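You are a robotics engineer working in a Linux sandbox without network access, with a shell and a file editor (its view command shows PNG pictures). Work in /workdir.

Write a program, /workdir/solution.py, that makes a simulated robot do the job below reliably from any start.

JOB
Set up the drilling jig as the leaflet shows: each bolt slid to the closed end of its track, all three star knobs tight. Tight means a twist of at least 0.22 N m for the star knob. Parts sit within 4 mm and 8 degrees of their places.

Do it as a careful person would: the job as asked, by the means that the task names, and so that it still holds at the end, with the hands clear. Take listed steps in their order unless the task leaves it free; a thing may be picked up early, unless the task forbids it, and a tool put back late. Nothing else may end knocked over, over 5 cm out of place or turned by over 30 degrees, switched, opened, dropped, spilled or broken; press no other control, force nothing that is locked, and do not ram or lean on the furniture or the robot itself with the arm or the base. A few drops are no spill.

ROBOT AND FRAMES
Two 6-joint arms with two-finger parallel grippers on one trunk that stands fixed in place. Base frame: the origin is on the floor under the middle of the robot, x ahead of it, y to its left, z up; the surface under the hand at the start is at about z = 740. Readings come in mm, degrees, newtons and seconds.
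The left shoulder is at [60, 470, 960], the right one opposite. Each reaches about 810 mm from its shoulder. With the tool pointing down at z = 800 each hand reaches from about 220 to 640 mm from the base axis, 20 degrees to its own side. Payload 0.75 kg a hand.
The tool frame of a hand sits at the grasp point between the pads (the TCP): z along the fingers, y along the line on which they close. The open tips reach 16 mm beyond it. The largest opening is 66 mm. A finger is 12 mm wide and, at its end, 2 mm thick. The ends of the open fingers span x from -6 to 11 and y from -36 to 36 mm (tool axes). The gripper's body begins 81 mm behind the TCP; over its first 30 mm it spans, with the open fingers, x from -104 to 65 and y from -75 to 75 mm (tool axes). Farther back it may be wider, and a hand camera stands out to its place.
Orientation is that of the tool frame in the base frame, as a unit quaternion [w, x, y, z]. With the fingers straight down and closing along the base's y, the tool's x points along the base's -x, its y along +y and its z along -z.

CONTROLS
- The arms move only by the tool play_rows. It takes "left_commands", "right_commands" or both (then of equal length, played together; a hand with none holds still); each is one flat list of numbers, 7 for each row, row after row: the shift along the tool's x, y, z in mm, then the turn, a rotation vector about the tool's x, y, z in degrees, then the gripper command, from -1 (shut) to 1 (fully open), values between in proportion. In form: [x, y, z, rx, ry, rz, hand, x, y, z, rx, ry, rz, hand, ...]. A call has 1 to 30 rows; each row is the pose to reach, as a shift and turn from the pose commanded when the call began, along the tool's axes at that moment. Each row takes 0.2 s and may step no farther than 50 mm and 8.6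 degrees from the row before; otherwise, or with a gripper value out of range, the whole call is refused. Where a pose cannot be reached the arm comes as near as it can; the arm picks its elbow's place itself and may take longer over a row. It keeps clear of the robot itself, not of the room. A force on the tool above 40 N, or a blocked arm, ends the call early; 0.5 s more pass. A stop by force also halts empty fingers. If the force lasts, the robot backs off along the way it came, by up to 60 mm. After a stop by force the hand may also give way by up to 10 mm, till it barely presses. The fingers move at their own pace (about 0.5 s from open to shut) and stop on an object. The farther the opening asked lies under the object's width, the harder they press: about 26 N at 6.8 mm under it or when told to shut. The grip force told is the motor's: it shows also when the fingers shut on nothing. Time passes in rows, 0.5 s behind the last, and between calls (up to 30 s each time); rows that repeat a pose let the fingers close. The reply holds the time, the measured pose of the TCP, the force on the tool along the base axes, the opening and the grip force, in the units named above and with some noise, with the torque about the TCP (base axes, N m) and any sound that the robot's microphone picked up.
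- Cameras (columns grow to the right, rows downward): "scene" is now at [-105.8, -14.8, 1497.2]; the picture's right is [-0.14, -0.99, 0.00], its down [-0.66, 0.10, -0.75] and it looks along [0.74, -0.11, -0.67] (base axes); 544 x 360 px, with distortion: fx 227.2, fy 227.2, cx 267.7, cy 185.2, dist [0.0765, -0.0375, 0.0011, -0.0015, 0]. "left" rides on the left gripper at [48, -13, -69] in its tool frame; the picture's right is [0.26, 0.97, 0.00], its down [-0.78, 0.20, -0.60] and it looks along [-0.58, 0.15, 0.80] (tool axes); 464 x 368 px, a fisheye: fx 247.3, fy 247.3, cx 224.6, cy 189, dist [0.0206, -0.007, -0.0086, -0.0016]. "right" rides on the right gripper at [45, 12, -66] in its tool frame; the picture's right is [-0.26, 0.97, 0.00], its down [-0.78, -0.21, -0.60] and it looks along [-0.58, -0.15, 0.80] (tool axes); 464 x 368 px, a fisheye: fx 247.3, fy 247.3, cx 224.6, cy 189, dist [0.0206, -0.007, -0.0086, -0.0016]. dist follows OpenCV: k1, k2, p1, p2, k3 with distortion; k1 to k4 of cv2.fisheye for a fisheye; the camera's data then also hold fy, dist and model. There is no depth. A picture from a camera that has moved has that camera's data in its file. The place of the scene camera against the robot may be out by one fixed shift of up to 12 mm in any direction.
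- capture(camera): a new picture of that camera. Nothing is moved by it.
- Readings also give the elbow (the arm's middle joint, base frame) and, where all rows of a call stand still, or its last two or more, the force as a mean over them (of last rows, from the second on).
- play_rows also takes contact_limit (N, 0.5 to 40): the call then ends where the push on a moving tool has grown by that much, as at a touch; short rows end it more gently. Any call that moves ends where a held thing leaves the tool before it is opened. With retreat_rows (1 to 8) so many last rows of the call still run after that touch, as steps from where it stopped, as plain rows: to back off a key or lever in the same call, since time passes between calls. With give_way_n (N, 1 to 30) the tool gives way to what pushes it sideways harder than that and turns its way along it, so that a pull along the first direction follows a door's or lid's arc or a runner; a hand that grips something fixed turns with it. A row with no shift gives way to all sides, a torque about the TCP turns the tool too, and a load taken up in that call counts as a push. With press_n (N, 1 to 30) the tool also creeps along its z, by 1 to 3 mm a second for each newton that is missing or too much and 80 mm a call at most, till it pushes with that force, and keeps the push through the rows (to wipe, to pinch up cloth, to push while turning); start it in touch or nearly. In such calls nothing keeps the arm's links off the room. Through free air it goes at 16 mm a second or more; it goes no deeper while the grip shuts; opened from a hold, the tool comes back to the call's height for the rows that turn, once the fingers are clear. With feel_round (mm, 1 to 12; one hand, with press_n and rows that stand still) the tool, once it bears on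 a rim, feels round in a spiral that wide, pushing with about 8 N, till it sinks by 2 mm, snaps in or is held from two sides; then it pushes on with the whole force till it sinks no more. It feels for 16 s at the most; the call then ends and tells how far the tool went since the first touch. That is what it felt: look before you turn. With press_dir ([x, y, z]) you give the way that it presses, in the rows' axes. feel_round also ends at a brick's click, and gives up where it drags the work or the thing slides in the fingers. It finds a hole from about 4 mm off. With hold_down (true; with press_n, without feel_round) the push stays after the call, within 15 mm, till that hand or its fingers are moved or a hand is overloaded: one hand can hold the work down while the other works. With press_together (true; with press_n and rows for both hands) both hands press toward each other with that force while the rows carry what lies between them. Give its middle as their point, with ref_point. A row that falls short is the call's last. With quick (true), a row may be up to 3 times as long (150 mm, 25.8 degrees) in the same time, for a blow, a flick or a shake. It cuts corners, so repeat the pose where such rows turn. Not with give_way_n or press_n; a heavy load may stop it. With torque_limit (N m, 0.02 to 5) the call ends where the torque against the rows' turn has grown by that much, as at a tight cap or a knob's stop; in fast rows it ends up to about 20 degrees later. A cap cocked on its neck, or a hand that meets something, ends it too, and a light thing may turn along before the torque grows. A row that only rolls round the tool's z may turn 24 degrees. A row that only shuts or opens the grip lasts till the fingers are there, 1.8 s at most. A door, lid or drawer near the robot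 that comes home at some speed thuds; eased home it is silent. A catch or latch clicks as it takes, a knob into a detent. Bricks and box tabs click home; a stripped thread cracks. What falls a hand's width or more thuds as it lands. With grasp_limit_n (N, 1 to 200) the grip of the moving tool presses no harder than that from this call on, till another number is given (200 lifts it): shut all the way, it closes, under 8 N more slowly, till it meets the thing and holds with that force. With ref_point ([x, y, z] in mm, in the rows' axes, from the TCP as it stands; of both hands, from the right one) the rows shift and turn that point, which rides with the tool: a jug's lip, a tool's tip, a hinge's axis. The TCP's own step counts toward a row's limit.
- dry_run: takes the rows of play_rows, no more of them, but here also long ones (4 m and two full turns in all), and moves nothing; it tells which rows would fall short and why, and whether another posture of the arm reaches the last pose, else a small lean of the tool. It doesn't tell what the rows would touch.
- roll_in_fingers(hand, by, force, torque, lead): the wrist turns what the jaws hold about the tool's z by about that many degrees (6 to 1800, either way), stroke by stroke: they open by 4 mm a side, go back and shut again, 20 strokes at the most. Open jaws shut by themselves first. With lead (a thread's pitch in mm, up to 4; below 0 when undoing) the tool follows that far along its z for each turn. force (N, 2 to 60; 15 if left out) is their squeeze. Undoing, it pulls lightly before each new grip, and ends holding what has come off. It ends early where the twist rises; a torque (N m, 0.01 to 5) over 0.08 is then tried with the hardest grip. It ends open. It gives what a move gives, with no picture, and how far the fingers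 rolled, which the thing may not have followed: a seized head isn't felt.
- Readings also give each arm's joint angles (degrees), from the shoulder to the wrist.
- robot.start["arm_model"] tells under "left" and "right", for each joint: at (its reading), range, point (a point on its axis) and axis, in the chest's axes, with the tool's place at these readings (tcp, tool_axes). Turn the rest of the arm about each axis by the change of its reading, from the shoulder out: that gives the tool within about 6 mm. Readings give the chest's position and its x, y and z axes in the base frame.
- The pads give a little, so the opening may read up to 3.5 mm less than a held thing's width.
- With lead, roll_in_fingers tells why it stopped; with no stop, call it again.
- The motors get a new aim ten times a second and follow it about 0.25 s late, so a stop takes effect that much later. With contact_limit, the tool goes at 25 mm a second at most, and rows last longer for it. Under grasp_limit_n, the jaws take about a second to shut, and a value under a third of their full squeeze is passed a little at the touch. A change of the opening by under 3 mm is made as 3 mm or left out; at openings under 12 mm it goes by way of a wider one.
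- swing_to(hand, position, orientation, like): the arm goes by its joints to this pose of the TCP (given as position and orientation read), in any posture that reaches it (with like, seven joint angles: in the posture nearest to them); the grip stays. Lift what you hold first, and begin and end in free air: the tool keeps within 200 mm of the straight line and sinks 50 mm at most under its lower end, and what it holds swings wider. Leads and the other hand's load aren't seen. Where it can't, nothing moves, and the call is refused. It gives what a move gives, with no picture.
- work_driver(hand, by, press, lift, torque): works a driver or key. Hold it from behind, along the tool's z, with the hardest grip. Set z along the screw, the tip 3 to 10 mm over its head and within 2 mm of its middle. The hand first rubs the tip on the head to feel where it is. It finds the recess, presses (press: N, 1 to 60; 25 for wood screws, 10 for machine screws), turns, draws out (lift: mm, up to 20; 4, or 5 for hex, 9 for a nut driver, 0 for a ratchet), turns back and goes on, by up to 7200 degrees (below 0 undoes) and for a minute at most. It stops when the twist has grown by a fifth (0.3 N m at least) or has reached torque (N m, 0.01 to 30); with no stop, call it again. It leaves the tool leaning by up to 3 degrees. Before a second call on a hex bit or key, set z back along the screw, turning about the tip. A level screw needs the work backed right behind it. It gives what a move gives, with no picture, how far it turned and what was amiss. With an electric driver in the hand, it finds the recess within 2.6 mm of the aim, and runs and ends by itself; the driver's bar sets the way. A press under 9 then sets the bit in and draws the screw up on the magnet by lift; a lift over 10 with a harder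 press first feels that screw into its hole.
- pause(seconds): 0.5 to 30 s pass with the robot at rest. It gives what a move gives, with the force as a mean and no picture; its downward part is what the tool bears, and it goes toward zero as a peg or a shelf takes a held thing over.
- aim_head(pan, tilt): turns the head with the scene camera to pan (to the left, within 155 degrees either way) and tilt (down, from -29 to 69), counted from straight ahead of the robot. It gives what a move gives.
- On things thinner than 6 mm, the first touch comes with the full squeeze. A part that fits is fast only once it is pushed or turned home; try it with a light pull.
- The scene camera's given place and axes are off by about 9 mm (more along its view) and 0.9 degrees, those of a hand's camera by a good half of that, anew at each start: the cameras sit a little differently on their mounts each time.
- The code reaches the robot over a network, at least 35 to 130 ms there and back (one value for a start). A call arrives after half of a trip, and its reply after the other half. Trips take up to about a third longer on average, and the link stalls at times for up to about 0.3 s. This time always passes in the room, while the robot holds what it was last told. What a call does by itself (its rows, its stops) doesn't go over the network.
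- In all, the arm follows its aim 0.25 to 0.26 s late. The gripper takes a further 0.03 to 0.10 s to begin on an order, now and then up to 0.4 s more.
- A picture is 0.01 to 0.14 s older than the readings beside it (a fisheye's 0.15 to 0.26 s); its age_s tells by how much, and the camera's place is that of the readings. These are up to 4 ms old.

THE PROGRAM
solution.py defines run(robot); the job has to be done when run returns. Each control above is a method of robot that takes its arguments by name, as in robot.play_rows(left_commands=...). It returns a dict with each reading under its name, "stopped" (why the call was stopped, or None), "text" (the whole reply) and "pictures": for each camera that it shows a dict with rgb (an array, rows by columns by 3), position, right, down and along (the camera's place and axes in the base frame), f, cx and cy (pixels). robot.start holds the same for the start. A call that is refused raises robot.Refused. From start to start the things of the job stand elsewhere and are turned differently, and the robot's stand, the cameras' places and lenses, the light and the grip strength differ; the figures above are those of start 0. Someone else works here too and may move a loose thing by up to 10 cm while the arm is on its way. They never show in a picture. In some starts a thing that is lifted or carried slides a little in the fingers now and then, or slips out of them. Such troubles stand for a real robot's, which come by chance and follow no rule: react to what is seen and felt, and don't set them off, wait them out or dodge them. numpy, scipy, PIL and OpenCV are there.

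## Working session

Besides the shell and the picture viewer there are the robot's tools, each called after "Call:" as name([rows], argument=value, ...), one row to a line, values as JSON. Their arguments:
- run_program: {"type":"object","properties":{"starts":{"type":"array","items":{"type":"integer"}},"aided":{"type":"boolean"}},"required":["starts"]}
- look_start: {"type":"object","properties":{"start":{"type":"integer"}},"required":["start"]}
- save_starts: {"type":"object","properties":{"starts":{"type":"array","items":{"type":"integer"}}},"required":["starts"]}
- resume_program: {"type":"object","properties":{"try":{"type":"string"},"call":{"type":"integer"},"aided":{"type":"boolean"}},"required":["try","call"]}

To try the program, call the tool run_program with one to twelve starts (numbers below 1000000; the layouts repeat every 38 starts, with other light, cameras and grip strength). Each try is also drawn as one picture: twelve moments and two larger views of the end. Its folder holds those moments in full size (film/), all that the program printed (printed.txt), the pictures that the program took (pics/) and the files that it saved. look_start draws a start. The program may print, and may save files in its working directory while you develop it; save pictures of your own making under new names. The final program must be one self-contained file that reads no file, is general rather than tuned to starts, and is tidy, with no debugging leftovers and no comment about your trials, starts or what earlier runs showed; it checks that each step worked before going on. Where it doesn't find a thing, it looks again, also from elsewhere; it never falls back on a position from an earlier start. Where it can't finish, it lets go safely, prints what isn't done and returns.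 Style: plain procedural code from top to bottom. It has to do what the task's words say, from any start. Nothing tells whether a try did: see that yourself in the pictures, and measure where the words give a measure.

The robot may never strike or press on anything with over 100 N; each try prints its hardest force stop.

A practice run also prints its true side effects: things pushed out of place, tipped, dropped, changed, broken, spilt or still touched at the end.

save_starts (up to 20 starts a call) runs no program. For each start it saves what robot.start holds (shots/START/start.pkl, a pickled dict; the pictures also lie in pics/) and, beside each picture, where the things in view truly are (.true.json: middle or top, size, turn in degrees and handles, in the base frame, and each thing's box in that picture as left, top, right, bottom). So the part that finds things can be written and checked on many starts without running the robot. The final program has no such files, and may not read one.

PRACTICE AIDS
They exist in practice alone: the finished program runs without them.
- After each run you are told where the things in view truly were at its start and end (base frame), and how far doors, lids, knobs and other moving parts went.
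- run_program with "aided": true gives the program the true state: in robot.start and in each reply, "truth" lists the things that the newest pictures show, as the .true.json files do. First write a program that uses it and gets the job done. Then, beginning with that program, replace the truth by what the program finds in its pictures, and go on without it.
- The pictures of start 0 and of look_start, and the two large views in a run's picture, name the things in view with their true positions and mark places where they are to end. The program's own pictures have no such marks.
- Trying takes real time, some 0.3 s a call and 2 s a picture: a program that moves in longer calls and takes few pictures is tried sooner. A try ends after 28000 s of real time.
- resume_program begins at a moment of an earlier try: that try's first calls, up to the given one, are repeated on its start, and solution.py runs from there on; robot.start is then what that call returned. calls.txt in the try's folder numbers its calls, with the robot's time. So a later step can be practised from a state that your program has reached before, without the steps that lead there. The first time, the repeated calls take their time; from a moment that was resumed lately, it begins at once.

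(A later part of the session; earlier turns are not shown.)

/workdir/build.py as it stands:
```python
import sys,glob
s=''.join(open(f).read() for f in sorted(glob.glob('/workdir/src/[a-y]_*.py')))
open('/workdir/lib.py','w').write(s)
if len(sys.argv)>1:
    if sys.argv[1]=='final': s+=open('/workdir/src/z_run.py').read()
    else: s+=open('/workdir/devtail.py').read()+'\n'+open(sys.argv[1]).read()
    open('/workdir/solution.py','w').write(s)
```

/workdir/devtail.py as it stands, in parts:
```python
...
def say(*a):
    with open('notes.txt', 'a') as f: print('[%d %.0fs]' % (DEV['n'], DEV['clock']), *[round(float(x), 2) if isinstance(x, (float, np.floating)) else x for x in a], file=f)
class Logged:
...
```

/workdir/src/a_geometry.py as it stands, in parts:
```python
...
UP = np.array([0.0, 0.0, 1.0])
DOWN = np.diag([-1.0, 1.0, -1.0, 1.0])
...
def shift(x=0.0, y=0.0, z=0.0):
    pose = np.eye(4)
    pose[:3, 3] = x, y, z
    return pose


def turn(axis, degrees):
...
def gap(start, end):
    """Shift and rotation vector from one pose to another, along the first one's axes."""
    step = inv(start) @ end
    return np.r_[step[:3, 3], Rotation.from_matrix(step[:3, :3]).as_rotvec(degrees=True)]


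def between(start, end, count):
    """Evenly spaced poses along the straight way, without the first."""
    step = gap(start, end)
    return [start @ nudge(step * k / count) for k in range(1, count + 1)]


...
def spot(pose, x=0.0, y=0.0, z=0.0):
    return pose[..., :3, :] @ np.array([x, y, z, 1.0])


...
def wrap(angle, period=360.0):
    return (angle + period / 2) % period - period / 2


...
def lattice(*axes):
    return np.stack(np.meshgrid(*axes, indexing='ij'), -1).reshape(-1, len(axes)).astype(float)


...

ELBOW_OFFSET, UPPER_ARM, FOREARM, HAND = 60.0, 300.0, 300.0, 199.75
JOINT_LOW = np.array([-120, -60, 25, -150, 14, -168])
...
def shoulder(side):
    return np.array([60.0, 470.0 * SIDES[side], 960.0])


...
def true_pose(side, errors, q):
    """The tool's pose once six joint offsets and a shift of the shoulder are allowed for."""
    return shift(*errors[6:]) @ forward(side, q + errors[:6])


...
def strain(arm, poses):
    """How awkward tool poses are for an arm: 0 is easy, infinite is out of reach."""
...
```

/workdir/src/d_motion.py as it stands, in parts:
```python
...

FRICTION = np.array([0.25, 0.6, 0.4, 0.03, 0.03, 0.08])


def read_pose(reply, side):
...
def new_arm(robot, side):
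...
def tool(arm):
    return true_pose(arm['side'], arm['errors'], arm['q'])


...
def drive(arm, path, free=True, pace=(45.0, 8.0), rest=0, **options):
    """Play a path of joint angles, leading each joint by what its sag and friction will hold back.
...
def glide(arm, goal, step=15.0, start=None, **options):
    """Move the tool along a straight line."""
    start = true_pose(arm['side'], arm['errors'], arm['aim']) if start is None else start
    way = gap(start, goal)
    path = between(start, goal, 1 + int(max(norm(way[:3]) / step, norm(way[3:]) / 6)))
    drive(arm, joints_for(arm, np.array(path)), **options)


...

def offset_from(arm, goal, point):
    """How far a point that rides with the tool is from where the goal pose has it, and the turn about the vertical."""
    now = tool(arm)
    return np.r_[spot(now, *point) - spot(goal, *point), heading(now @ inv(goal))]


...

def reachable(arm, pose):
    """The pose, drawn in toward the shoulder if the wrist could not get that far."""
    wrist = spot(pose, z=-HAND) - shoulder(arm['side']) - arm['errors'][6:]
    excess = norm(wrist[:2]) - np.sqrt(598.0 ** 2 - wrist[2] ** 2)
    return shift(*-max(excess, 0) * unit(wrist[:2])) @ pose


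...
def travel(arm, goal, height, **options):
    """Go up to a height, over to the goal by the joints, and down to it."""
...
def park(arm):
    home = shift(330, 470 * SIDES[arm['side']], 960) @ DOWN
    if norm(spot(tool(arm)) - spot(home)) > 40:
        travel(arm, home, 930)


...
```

```bash
cd /workdir && sed -i 's/ELBOW_OFFSET, UPPER_ARM, FOREARM, HAND = 60.0,/ELBOW_OFFSET, UPPER_ARM, FOREARM, HAND = 59.5,/' src/a_geometry.py && python - <<'E'
p='src/d_motion.py'; s=open(p).read()
a=s.index('def offset_from('); b=s.index('def reachable(')
s=s[:a]+'''def offset(pose, goal, point):
    """How far a point that rides with a pose is from where the goal has it, and the turn, along the room's axes."""
    return np.r_[spot(pose, *point) - spot(goal, *point), goal[:3, :3] @ gap(goal, pose)[3:]]


def trim(arm, goal, point, firmness=(1, 1, 1, 0.7, 0.7, 1.5)):
    """One fine step toward a pose; a big joint, which sticks, is turned back only if the others cannot make up for it."""
    now, weight = tool(arm), np.array(firmness)
    rates = np.array([offset(true_pose(arm['side'], arm['errors'], arm['q'] + step), now, point) for step in np.eye(6)]).T
    rates, wanted, choices = rates * weight[:, None], -offset(now, goal, point) * weight, []
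    for live in lattice([0, 1], [0, 1], [0, 1], [1], [1], [1]):
        change = np.linalg.solve((rates * live).T @ (rates * live) + 0.3 * np.eye(6), (rates * live).T @ wanted)
        choices.append((norm(rates @ change - wanted) ** 2 + REVERSAL @ (change * arm['way'] < 0), change))
    drive(arm, [arm['aim'] + min(choices, key=lambda choice: choice[0])[1]], free=False)
    return offset(tool(arm), goal, point)


def steer(arm, start, goal, point, step=3.5, within=0.6):
    """Follow a straight line in fine steps."""
    for pose in between(start, goal, 1 + int(norm(spot(goal) - spot(start)) / step)):
        off = trim(arm, pose, point)
        say('   st', off)
    for _ in range(3):
        if norm(off[:3]) < within:
            break
        off = trim(arm, goal, point)
        say('   st+', off)
    return off


'''+s[b:]
s=s.replace("FRICTION = np.array([0.25, 0.6, 0.4, 0.03, 0.03, 0.08])\n","FRICTION = np.array([0.25, 0.6, 0.4, 0.03, 0.03, 0.08])\nREVERSAL = np.array([1.0, 3.0, 2.0, 0, 0, 0])\n")
open(p,'w').write(s)
E
cat > x5.py <<'E'
def run(robot):
    robot=Logged(robot)
    arm=new_arm(robot,'left'); park(new_arm(robot,'right'))
    rng=np.random.default_rng(int(abs(robot.start['left_position'][0])*10))
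    out=[]
    for k in range(26):
        while True:
            a=rng.uniform(-60,-20); r=rng.uniform(400,680); lean=np.clip((r-540)/4,0,40)+rng.uniform(-3,6)
            G=shift(*shoulder('left')[:2],0)@turn('z',a)@shift(r,0,880)@turn('y',-lean)@turn('z',rng.uniform(-30,30))@DOWN
            if strain(arm,G)<1.5: break
        b=rng.uniform(0,2*np.pi); d=np.array([np.cos(b),np.sin(b),0]); point=spot(inv(G),*(spot(G)-[0,0,30]))
        if k%2:
            S=shift(*-20*d+3*UP)@G
            travel(arm,shift(*-8*d+8*UP)@S,920,rest=2); glide(arm,S,rest=1)
            say('H',r,lean,wrap(np.degrees(b)-a),offset(tool(arm),S,point))
            off=steer(arm,S,G,point,within=1); more=[trim(arm,shift(*x*d)@G,point) for x in (3,6,9)]
        else:
            S=shift(z=14)@G
            travel(arm,shift(z=10)@S,920,rest=2); glide(arm,S,rest=1)
            say('V',r,lean,0,offset(tool(arm),S,point))
            off=steer(arm,S,G,point); more=[trim(arm,shift(z=-x)@G,point) for x in (1.5,3,4.5)]
        out.append((k%2,r,lean,wrap(np.degrees(b)-a),off,more))
    pickle.dump(out,open('out.pkl','wb'))
E
python build.py x5.py
```

```text
(no output)
```

Call:
run_program(starts=[0,1], aided=true)

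```text
start 0: the program ran to its end; ended at 353 s after 326 calls; force stops 0; side effects: none; picture: runs/021_start0/film.png
truly, at the start (base frame, mm): jig base middle [531.0, -34.0, 753.0], turned 87.0 degrees; backing insert middle [409.0, -420.0, 754.0], turned -8.0 degrees; jig fence middle [483.0, -289.0, 765.0], turned -178.0 degrees; fence stop middle [511.0, -519.0, 751.0], turned -95.0 degrees; track bolt middle [440.0, 172.0, 769.0], turned -90.0 degrees; track bolt middle [515.0, 172.0, 769.0], turned -90.0 degrees; track bolt middle [590.0, 172.0, 769.0], turned -90.0 degrees; star knob middle [426.0, 297.0, 757.0], turned -13.0 degrees; star knob middle [515.0, 247.0, 767.0], turned 90.0 degrees; star knob middle [579.0, 290.0, 758.0], turned -119.0 degrees; knob board middle [515.0, 210.0, 744.0], turned -90.0 degrees; fence board middle [503.0, -375.0, 761.0], turned -92.0 degrees
truly, at the end (base frame, mm): jig base middle [531.0, -34.0, 753.0], turned 87.0 degrees; backing insert middle [409.0, -420.0, 754.0], turned -8.0 degrees; jig fence middle [483.0, -289.0, 765.0], turned -178.0 degrees; fence stop middle [511.0, -519.0, 751.0], turned -95.0 degrees; track bolt middle [440.0, 172.0, 769.0], turned -90.0 degrees; track bolt middle [515.0, 172.0, 769.0], turned -90.0 degrees; track bolt middle [590.0, 172.0, 769.0], turned -90.0 degrees; star knob middle [426.0, 297.0, 757.0], turned -13.0 degrees; star knob middle [515.0, 247.0, 767.0], turned 90.0 degrees; star knob middle [579.0, 290.0, 758.0], turned -119.0 degrees; knob board middle [515.0, 210.0, 744.0], turned -90.0 degrees; fence board middle [503.0, -375.0, 761.0], turned -92.0 degrees

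start 1: the program ran to its end; ended at 342 s after 315 calls; force stops 0; side effects: none; picture: runs/021_start1/film.png
truly, at the start (base frame, mm): jig base middle [555.0, 80.0, 753.0], turned -90.0 degrees; backing insert middle [445.0, -380.0, 745.0], turned 4.0 degrees; jig fence middle [500.0, -169.0, 765.0], turned 180.0 degrees; fence stop middle [516.0, -296.0, 760.0], turned 159.0 degrees; track bolt middle [411.0, 339.0, 769.0], turned -32.0 degrees; track bolt middle [456.0, 385.0, 769.0], turned 44.0 degrees; track bolt middle [590.0, 322.0, 769.0], turned -90.0 degrees; star knob middle [442.0, 292.0, 767.0], turned 83.0 degrees; star knob middle [515.0, 398.0, 767.0], turned 90.0 degrees; star knob middle [574.0, 396.0, 767.0], turned 67.0 degrees; knob board middle [515.0, 360.0, 744.0], turned -90.0 degrees
truly, at the end (base frame, mm): jig base middle [555.0, 80.0, 753.0], turned -90.0 degrees; backing insert middle [445.0, -380.0, 745.0], turned 4.0 degrees; jig fence middle [500.0, -169.0, 765.0], turned 180.0 degrees; fence stop middle [516.0, -296.0, 760.0], turned 159.0 degrees; track bolt middle [411.0, 339.0, 769.0], turned -32.0 degrees; track bolt middle [456.0, 385.0, 769.0], turned 44.0 degrees; track bolt middle [590.0, 322.0, 769.0], turned -90.0 degrees; star knob middle [442.0, 292.0, 767.0], turned 83.0 degrees; star knob middle [515.0, 398.0, 767.0], turned 90.0 degrees; star knob middle [574.0, 396.0, 767.0], turned 67.0 degrees; leaflet middle [817.0, 155.0, 873.0], turned -87.0 degrees; knob board middle [515.0, 360.0, 744.0], turned -90.0 degrees; fence board middle [500.0, -220.0, 761.0], turned -90.0 degrees
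```

```bash
cd /workdir && ls && wc -l src/*.py && cat src/d_motion.py
```

```text
__pycache__
build.py
dev.py
devtail.py
edge.py
geo.py
kin.py
lib.py
mod.py
mont.py
n.sh
off.py
pics
runs
shots
solution.py
src
start0
t1.py
t10.py
t11.py
t12.py
t13.py
t14.py
t15.py
t16.py
t17.py
t18.py
t19.py
t2.py
t20.py
t21.py
t3.py
t4.py
t5.py
t6.py
t7.py
t8.py
t9.py
tab.py
tmp
v.py
x1.py
x2.py
x3.py
x4.py
x5.py
  143 src/a_geometry.py
  175 src/b_models.py
   84 src/b_parts.py
  203 src/c_vision.py
  170 src/d_motion.py
  108 src/e_calibration.py
  186 src/f_survey.py
  143 src/g_plan.py
  194 src/h_handling.py
   56 src/i_base.py
  218 src/j_fitting.py
   29 src/k_steps.py
   21 src/y_begin.py
 1730 total
# ---------------------------------------------------------------- moving an arm

FRICTION = np.array([0.25, 0.6, 0.4, 0.03, 0.03, 0.08])
REVERSAL = np.array([1.0, 3.0, 2.0, 0, 0, 0])


def read_pose(reply, side):
    w, x, y, z = reply[side + '_orientation']
    pose = shift(*reply[side + '_position'])
    pose[:3, :3] = Rotation.from_quat([x, y, z, w]).as_matrix()
    return pose


def new_arm(robot, side):
    pose = read_pose(robot.start, side)
    q = inverse(side, pose)
    return {'robot': robot, 'side': side, 'errors': np.zeros(9), 'command': pose, 'q': q, 'aim': q,
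            'way': np.zeros(6), 'sag': np.zeros(6), 'friction': FRICTION.copy(), 'opening': FULL_WIDTH,
            'width': robot.start[side + '_width'], 'reply': robot.start, 'load': None, 'mount': None,
            'given_mount': inv(pose) @ given_place(robot.start['pictures'][side])}


def tool(arm):
    return true_pose(arm['side'], arm['errors'], arm['q'])


def note(arm, reply):
    arm['reply'], arm['width'] = reply, reply[arm['side'] + '_width']
    arm['q'] = inverse(arm['side'], read_pose(reply, arm['side']))


def resume(arm):
    """After the robot has moved the arm by itself, take the command to be where the arm now is."""
    arm.update(aim=arm['q'], way=np.zeros(6), sag=np.zeros(6), command=forward(arm['side'], arm['q']))


def drive(arm, path, free=True, pace=(45.0, 8.0), rest=0, **options):
    """Play a path of joint angles, leading each joint by what its sag and friction will hold back.

    In free air the lag that remains at the end corrects the estimates of both.
    """
    side, before, old_way = arm['side'], arm['q'], arm['way']
    poses = [arm['command']]
    for q in path:
        arm['way'] = np.where(np.abs(q - arm['aim']) > 0.01, np.sign(q - arm['aim']), arm['way'])
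        arm['aim'] = q
        pose = forward(side, q + arm['sag'] + arm['way'] * arm['friction'])
        step = gap(poses[-1], pose)
        poses += between(poses[-1], pose, 1 + int(max(norm(step[:3]) / pace[0], norm(step[3:]) / pace[1])))
    poses = poses[1:] + poses[-1:] * rest
    for first in range(0, len(poses), 30):
        rows = [[*gap(arm['command'], pose), 2 * arm['opening'] / FULL_WIDTH - 1] for pose in poses[first:first + 30]]
        reply = arm['robot'].play_rows(**{side + '_commands': [float(v) for v in np.ravel(rows)]}, **options)
        arm['command'] = poses[first:first + 30][-1]
        note(arm, reply)
        if reply['stopped']:
            resume(arm)
            raise Trouble(f"the {side} arm was stopped ({reply['stopped']})")
    if free:
        late = np.clip(arm['aim'] - arm['q'], -2, 2)
        turned_back = (arm['way'] * old_way < 0) & (norm((arm['q'] - before)[:3]) < 4)
        share = 0.35 * turned_back * np.clip(late, -0.5, 0.5)
        arm['friction'] = np.clip(arm['friction'] + share * arm['way'], 0.5 * FRICTION, 1.7 * FRICTION)
        arm['sag'] = arm['sag'] + late - share
        arm['aim'] = arm['q']


def glide(arm, goal, step=15.0, start=None, **options):
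    """Move the tool along a straight line."""
    start = true_pose(arm['side'], arm['errors'], arm['aim']) if start is None else start
    way = gap(start, goal)
    path = between(start, goal, 1 + int(max(norm(way[:3]) / step, norm(way[3:]) / 6)))
    drive(arm, joints_for(arm, np.array(path)), **options)


def settle(arm, goal, point=(0, 0, 0), within=(2.0, 4.0)):
    """Bring a point that rides with the tool near to where the goal pose has it, sideways and in height."""
    for _ in range(4):
        now = tool(arm)
        miss, askew = spot(goal, *point) - spot(now, *point), norm(gap(now, goal)[3:])
        if norm(miss[:2]) < within[0] and abs(miss[2]) < within[1] and askew < 1.2:
            break
        q = joints_for(arm, goal)
        drive(arm, [np.where(np.abs(q - arm['q']) > [0.08, 0.15, 0.2, 0.25, 0.25, 0.25], q, arm['q'])])


def offset(pose, goal, point):
    """How far a point that rides with a pose is from where the goal has it, and the turn, along the room's axes."""
    return np.r_[spot(pose, *point) - spot(goal, *point), goal[:3, :3] @ gap(goal, pose)[3:]]


def trim(arm, goal, point, firmness=(1, 1, 1, 0.7, 0.7, 1.5)):
    """One fine step toward a pose; a big joint, which sticks, is turned back only if the others cannot make up for it."""
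    now, weight = tool(arm), np.array(firmness)
    rates = np.array([offset(true_pose(arm['side'], arm['errors'], arm['q'] + step), now, point) for step in np.eye(6)]).T
    rates, wanted, choices = rates * weight[:, None], -offset(now, goal, point) * weight, []
    for live in lattice([0, 1], [0, 1], [0, 1], [1], [1], [1]):
        change = np.linalg.solve((rates * live).T @ (rates * live) + 0.3 * np.eye(6), (rates * live).T @ wanted)
        choices.append((norm(rates @ change - wanted) ** 2 + REVERSAL @ (change * arm['way'] < 0), change))
    drive(arm, [arm['aim'] + min(choices, key=lambda choice: choice[0])[1]], free=False)
    return offset(tool(arm), goal, point)


def steer(arm, start, goal, point, step=3.5, within=0.6):
    """Follow a straight line in fine steps."""
    for pose in between(start, goal, 1 + int(norm(spot(goal) - spot(start)) / step)):
        off = trim(arm, pose, point)
        say('   st', off)
    for _ in range(3):
        if norm(off[:3]) < within:
            break
        off = trim(arm, goal, point)
        say('   st+', off)
    return off


def reachable(arm, pose):
    """The pose, drawn in toward the shoulder if the wrist could not get that far."""
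    wrist = spot(pose, z=-HAND) - shoulder(arm['side']) - arm['errors'][6:]
    excess = norm(wrist[:2]) - np.sqrt(598.0 ** 2 - wrist[2] ** 2)
    return shift(*-max(excess, 0) * unit(wrist[:2])) @ pose


def sweep_of(arm, start, goal):
    """The tool's poses when the joints turn evenly from one pose to another."""
    first, last = joints_for(arm, np.array([start, goal]))
    count = 2 + int(max(np.abs(last - first).max() / 7, norm(spot(goal) - spot(start)) / 30))
    return np.array([true_pose(arm['side'], arm['errors'], q) for q in np.linspace(first, last, count + 1)])


def travel(arm, goal, height, **options):
    """Go up to a height, over to the goal by the joints, and down to it."""
    start = tool(arm)
    ends = [reachable(arm, shift(z=max(height - pose[2, 3], 0)) @ pose) for pose in (start, goal)]
    path = between(start, ends[0], 1 + int(norm(spot(ends[0]) - spot(start)) / 20))
    way = sweep_of(arm, *ends)
    for pose, level in zip(way[1:], np.linspace(ends[0][2, 3], ends[1][2, 3], len(way))[1:]):
        path.append(reachable(arm, shift(z=max(level - pose[2, 3], 0)) @ pose))
    path += between(ends[1], goal, 1 + int(norm(spot(ends[1]) - spot(goal)) / 20))
    path = joints_for(arm, np.array(path))
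    path[:, 3:] = np.clip(path[:, 3:], JOINT_LOW[3:] - 4, JOINT_HIGH[3:] + 4)
    drive(arm, path, **options)


def set_fingers(arm, opening, **options):
    if opening == arm['opening'] and abs(arm['width'] - opening) < 2:
        return
    arm['opening'] = float(opening)
    row = [0.0] * 6 + [2 * arm['opening'] / FULL_WIDTH - 1]
    note(arm, arm['robot'].play_rows(**{arm['side'] + '_commands': row}, **options))


def park(arm):
    home = shift(330, 470 * SIDES[arm['side']], 960) @ DOWN
    if norm(spot(tool(arm)) - spot(home)) > 40:
        travel(arm, home, 930)


def snap(arm):
    """A view from the hand's camera."""
    side = arm['side']
    picture = arm['robot'].capture(camera=side)['pictures'][side]
    arm['q'] = inverse(side, given_place(picture) @ inv(arm['given_mount']))
    view = develop(picture, None if arm['mount'] is None else tool(arm) @ arm['mount'])
    view['q'], view['tool'] = arm['q'], tool(arm)
    if arm['mount'] is not None:
        mask_fingers(view, arm['mount'], arm['width'])
    return view
```

```bash
cd /workdir && cat x5.py && cat devtail.py && cat src/a_geometry.py
```

```text
def run(robot):
    robot=Logged(robot)
    arm=new_arm(robot,'left'); park(new_arm(robot,'right'))
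    rng=np.random.default_rng(int(abs(robot.start['left_position'][0])*10))
    out=[]
    for k in range(26):
        while True:
            a=rng.uniform(-60,-20); r=rng.uniform(400,680); lean=np.clip((r-540)/4,0,40)+rng.uniform(-3,6)
            G=shift(*shoulder('left')[:2],0)@turn('z',a)@shift(r,0,880)@turn('y',-lean)@turn('z',rng.uniform(-30,30))@DOWN
            if strain(arm,G)<1.5: break
        b=rng.uniform(0,2*np.pi); d=np.array([np.cos(b),np.sin(b),0]); point=spot(inv(G),*(spot(G)-[0,0,30]))
        if k%2:
            S=shift(*-20*d+3*UP)@G
            travel(arm,shift(*-8*d+8*UP)@S,920,rest=2); glide(arm,S,rest=1)
            say('H',r,lean,wrap(np.degrees(b)-a),offset(tool(arm),S,point))
            off=steer(arm,S,G,point,within=1); more=[trim(arm,shift(*x*d)@G,point) for x in (3,6,9)]
        else:
            S=shift(z=14)@G
            travel(arm,shift(z=10)@S,920,rest=2); glide(arm,S,rest=1)
            say('V',r,lean,0,offset(tool(arm),S,point))
            off=steer(arm,S,G,point); more=[trim(arm,shift(z=-x)@G,point) for x in (1.5,3,4.5)]
        out.append((k%2,r,lean,wrap(np.degrees(b)-a),off,more))
    pickle.dump(out,open('out.pkl','wb'))


# ================= development hooks
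import pickle, os, sys, time, json, traceback
np.set_printoptions(precision=1, suppress=True, linewidth=200)
DEV = {'n': 0, 'views': None, 'truth': {}, 'log': None, 't0': time.process_time(), 'clock': 0, 'cell': None}
def say(*a):
    with open('notes.txt', 'a') as f: print('[%d %.0fs]' % (DEV['n'], DEV['clock']), *[round(float(x), 2) if isinstance(x, (float, np.floating)) else x for x in a], file=f)
class Logged:
    def __init__(s, robot):
        s.r = robot; s.start = robot.start; s.Refused = robot.Refused
        DEV['log'] = open('log.pkl', 'wb'); DEV['views'] = open('views.pkl', 'wb'); DEV['last'] = robot.start
        DEV['truth'] = robot.start.get('truth')
    def __getattr__(s, name):
        def call(**k):
            DEV['n'] += 1
            r = getattr(s.r, name)(**k)
            if r.get('truth') is not None and name == 'capture': DEV['truth'] = r['truth']
            DEV['clock'] = r.get('clock', DEV['clock'])
            pickle.dump((DEV['n'], name, k, {a: b for a, b in r.items() if a != 'pictures'}), DEV['log']); DEV['log'].flush()
            if r.get('stopped') or name not in ('play_rows', 'capture') or len(k) > 1: say('  <%s>' % name, r.get('stopped'), r['text'].split('clock')[0][:400].replace('\n', ' '))
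            return r
        return call
def keep_view(view, **more):
    v = {k: x for k, x in view.items() if k not in ('slopes', 'tone', 'free')}
    view['n'] = DEV['n']; v.update(more, n=DEV['n'], truth=DEV['truth'], tag=DEV.get('tag'))
    pickle.dump(v, DEV['views']); DEV['views'].flush()
    return view
_snap, _look_over = snap, look_over
def snap(arm): return keep_view(_snap(arm), side=arm['side'], mount=arm['mount'], width=arm['width'], errors=arm['errors'])
def look_over(cell): return keep_view(_look_over(cell), side='scene')
def strip(cell):
    robot = cell.pop('robot'); keep = {s: (cell[s].pop('robot'), cell[s].pop('reply')) for s in SIDES}
    data = pickle.dumps((DEV['n'], cell))
    cell['robot'] = robot
    for s in SIDES: cell[s]['robot'], cell[s]['reply'] = keep[s]
    return data
def checkpoint(cell, name):
    open('ck_%s.pkl' % name, 'wb').write(strip(cell)); say('checkpoint', name, 'cpu %.0f' % (time.process_time() - DEV['t0']))
def restore(robot, path):
    DEV['n'], cell = pickle.load(open('/workdir/runs/' + path, 'rb')); cell['robot'] = robot
    for side in SIDES: cell[side]['robot'] = robot
    return cell
def overlay(view, kind, pose):
    with open('fits.pkl', 'ab') as f: pickle.dump((view['n'], kind, pose), f)
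def spy(name, after=None, before=None):
    inner = globals()[name]
    def outer(*a, **k):
        memo = before(*a, **k) if before else None
        r = inner(*a, **k)
        if after: after(r, memo, *a, **k)
        return r
    globals()[name] = outer
def true_of(name, near):
    c = [t for t in DEV['truth'] or [] if t['name'] == name]
    return min(c, key=lambda t: norm(np.array(t['centre']) - near)) if c else None
NAMES = {'bolt': 'track bolt', 'knob': 'star knob', 'stop': 'fence stop', 'insert': 'backing insert', 'fence': 'jig fence'}
def _refine_spy(r, m, *a, **k): DEV['fit'] = r
spy('refine', _refine_spy)
def _b(r, m, cell, view): say(' base', gap(m, r), 'm', DEV['fit']['match']); overlay(view, 'base', r)
spy('see_base', _b, lambda cell, view: cell['base'])
def _l(r, m, cell, view, part): say(' loose', part['kind'], r, centre(part), 'moved', gap(m, part['pose']), 'm', part['match'], 'tilt', tilt(part['pose'])); overlay(view, part['kind'], part['pose'])
spy('see_loose', _l, lambda cell, view, part: part['pose'])
def _h(r, m, arm, view): say(' load', arm['load']['kind'], 'w', arm['width'], 'moved', gap(m, arm['grip']), 'm', DEV['fit']['match']); overlay(view, arm['load']['kind'], arm['load']['pose'])
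spy('see_load', _h, lambda arm, view: arm['grip'])
def _t0(cell, move):
    t = move['part']['pose'] @ KINDS[move['part']['kind']]['twins'][move['twin']] @ KINDS[move['part']['kind']]['grips'][move['grip']]
    say('take', move['part']['kind'], move['arm']['side'], 'cost', move['cost'], 'grip', move['grip'], 'lean', 180 - tilt(t), 'to', None if move['stage'] is None else (spot(move['stage']), round(float(tilt(move['stage'])))))
spy('take', lambda r, m, cell, move: say(' took', r, 'w', move['arm']['width']), _t0)
spy('drag_base', lambda r, m, cell, t: say(' dragged to', spot(cell['base']), heading(cell['base'])), lambda cell, t: say('drag', spot(cell['base']), heading(cell['base']), '->', spot(t), heading(t)))
spy('better_place', lambda r, m, *a: say('place cost', r[1], 'staying', r[2]))
spy('gather', lambda r, m, cell, views: say('parts', ' '.join('%s %.2f' % (p['kind'][:2], p['match']) for p in cell['parts'])))
"""Set up the drilling jig: insert, two bolts, fence, two knobs, third bolt, stop, third knob.

Lengths are in mm and angles in degrees. A pose is a 4 x 4 matrix in the room's frame.
"""
import cv2
import numpy as np
from numpy.linalg import inv, norm
from scipy.optimize import least_squares
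from scipy.spatial import ConvexHull
from scipy.spatial.transform import Rotation

TABLE = 740.0
SIDES = {'left': 1, 'right': -1}
UP = np.array([0.0, 0.0, 1.0])
DOWN = np.diag([-1.0, 1.0, -1.0, 1.0])


class Trouble(Exception):
    """A step did not go as planned."""


# ---------------------------------------------------------------- poses

def shift(x=0.0, y=0.0, z=0.0):
    pose = np.eye(4)
    pose[:3, 3] = x, y, z
    return pose


def turn(axis, degrees):
    i, j = {'x': (1, 2), 'y': (2, 0), 'z': (0, 1)}[axis]
    pose = np.eye(4)
    pose[i, i] = pose[j, j] = np.cos(np.radians(degrees))
    pose[j, i] = np.sin(np.radians(degrees))
    pose[i, j] = -pose[j, i]
    return pose


def nudge(step):
    """The pose given by a shift and a rotation vector."""
    pose = shift(*step[:3])
    pose[:3, :3] = cv2.Rodrigues(np.radians(np.asarray(step[3:], float)))[0]
    return pose


def gap(start, end):
    """Shift and rotation vector from one pose to another, along the first one's axes."""
    step = inv(start) @ end
    return np.r_[step[:3, 3], Rotation.from_matrix(step[:3, :3]).as_rotvec(degrees=True)]


def between(start, end, count):
    """Evenly spaced poses along the straight way, without the first."""
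    step = gap(start, end)
    return [start @ nudge(step * k / count) for k in range(1, count + 1)]


def apply(pose, points):
    return np.asarray(points, float) @ np.swapaxes(pose[..., :3, :3], -1, -2) + pose[..., None, :3, 3]


def spot(pose, x=0.0, y=0.0, z=0.0):
    return pose[..., :3, :] @ np.array([x, y, z, 1.0])


def unit(vectors):
    return vectors / (norm(vectors, axis=-1, keepdims=True) + 1e-9)


def heading(pose):
    return np.degrees(np.arctan2(pose[..., 1, 0], pose[..., 0, 0]))


def tilt(pose):
    return np.degrees(np.arccos(np.clip(pose[..., 2, 2], -1, 1)))


def wrap(angle, period=360.0):
    return (angle + period / 2) % period - period / 2


def flat(x, y, yaw, z=TABLE):
    return shift(x, y, z) @ turn('z', yaw)


def lattice(*axes):
    return np.stack(np.meshgrid(*axes, indexing='ij'), -1).reshape(-1, len(axes)).astype(float)


def span(half, step):
    return np.arange(-half, half + step / 2, step)


# ---------------------------------------------------------------- arm kinematics

ELBOW_OFFSET, UPPER_ARM, FOREARM, HAND = 59.5, 300.0, 300.0, 199.75
JOINT_LOW = np.array([-120, -60, 25, -150, 14, -168])
JOINT_HIGH = np.array([120, 68, 150, 150, 116, 168])


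def shoulder(side):
    return np.array([60.0, 470.0 * SIDES[side], 960.0])


def forward(side, q):
    """The tool's pose at six joint angles."""
    return (shift(*shoulder(side)) @ turn('z', q[0]) @ turn('y', q[1]) @ shift(ELBOW_OFFSET, 0, UPPER_ARM)
            @ turn('y', q[2]) @ shift(z=FOREARM) @ turn('z', q[3]) @ turn('y', q[4]) @ turn('z', q[5])
            @ shift(z=HAND))


def inverse(side, poses):
    """The joint angles for one tool pose or a stack of them; out of reach the elbow comes out straight."""
    x, y, z = np.moveaxis(spot(poses, z=-HAND) - shoulder(side), -1, 0)
    upper, out = np.hypot(ELBOW_OFFSET, UPPER_ARM), np.hypot(x, y)
    far, slope, swing = np.hypot(out, z), np.arctan2(out, z), np.arctan2(y, x)
    lift = slope - np.arccos(np.clip((upper ** 2 + far ** 2 - FOREARM ** 2) / (2 * upper * far), -1, 1))
    lift -= np.arctan2(ELBOW_OFFSET, UPPER_ARM)
    pitch = slope + np.arccos(np.clip((FOREARM ** 2 + far ** 2 - upper ** 2) / (2 * FOREARM * far), -1, 1))
    cs, ss, cp, sp = np.cos(swing), np.sin(swing), np.cos(pitch), np.sin(pitch)
    axes = np.array([[cs * cp, ss * cp, -sp], [-ss, cs, 0 * cs], [cs * sp, ss * sp, cp]])
    wrist = np.einsum('ik...,...kj->ij...', axes, poses[..., :3, :3])
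    return np.degrees(np.stack([swing, lift, pitch - lift, np.arctan2(wrist[1, 2], wrist[0, 2]),
                                np.arccos(np.clip(wrist[2, 2], -1, 1)), np.arctan2(wrist[2, 1], -wrist[2, 0])], -1))


def true_pose(side, errors, q):
    """The tool's pose once six joint offsets and a shift of the shoulder are allowed for."""
    return shift(*errors[6:]) @ forward(side, q + errors[:6])


def joints_for(arm, poses):
    return inverse(arm['side'], shift(*-arm['errors'][6:]) @ poses) - arm['errors'][:6]


def strain(arm, poses):
    """How awkward tool poses are for an arm: 0 is easy, infinite is out of reach."""
    q = joints_for(arm, poses)
    margin = np.minimum(q - JOINT_LOW, JOINT_HIGH - q)
    cost = (np.maximum(1 - margin / [10, 6, 20, 70, 20, 40], 0) ** 2).sum(-1)
    return np.where((margin > 0).all(-1), cost, np.inf)
```

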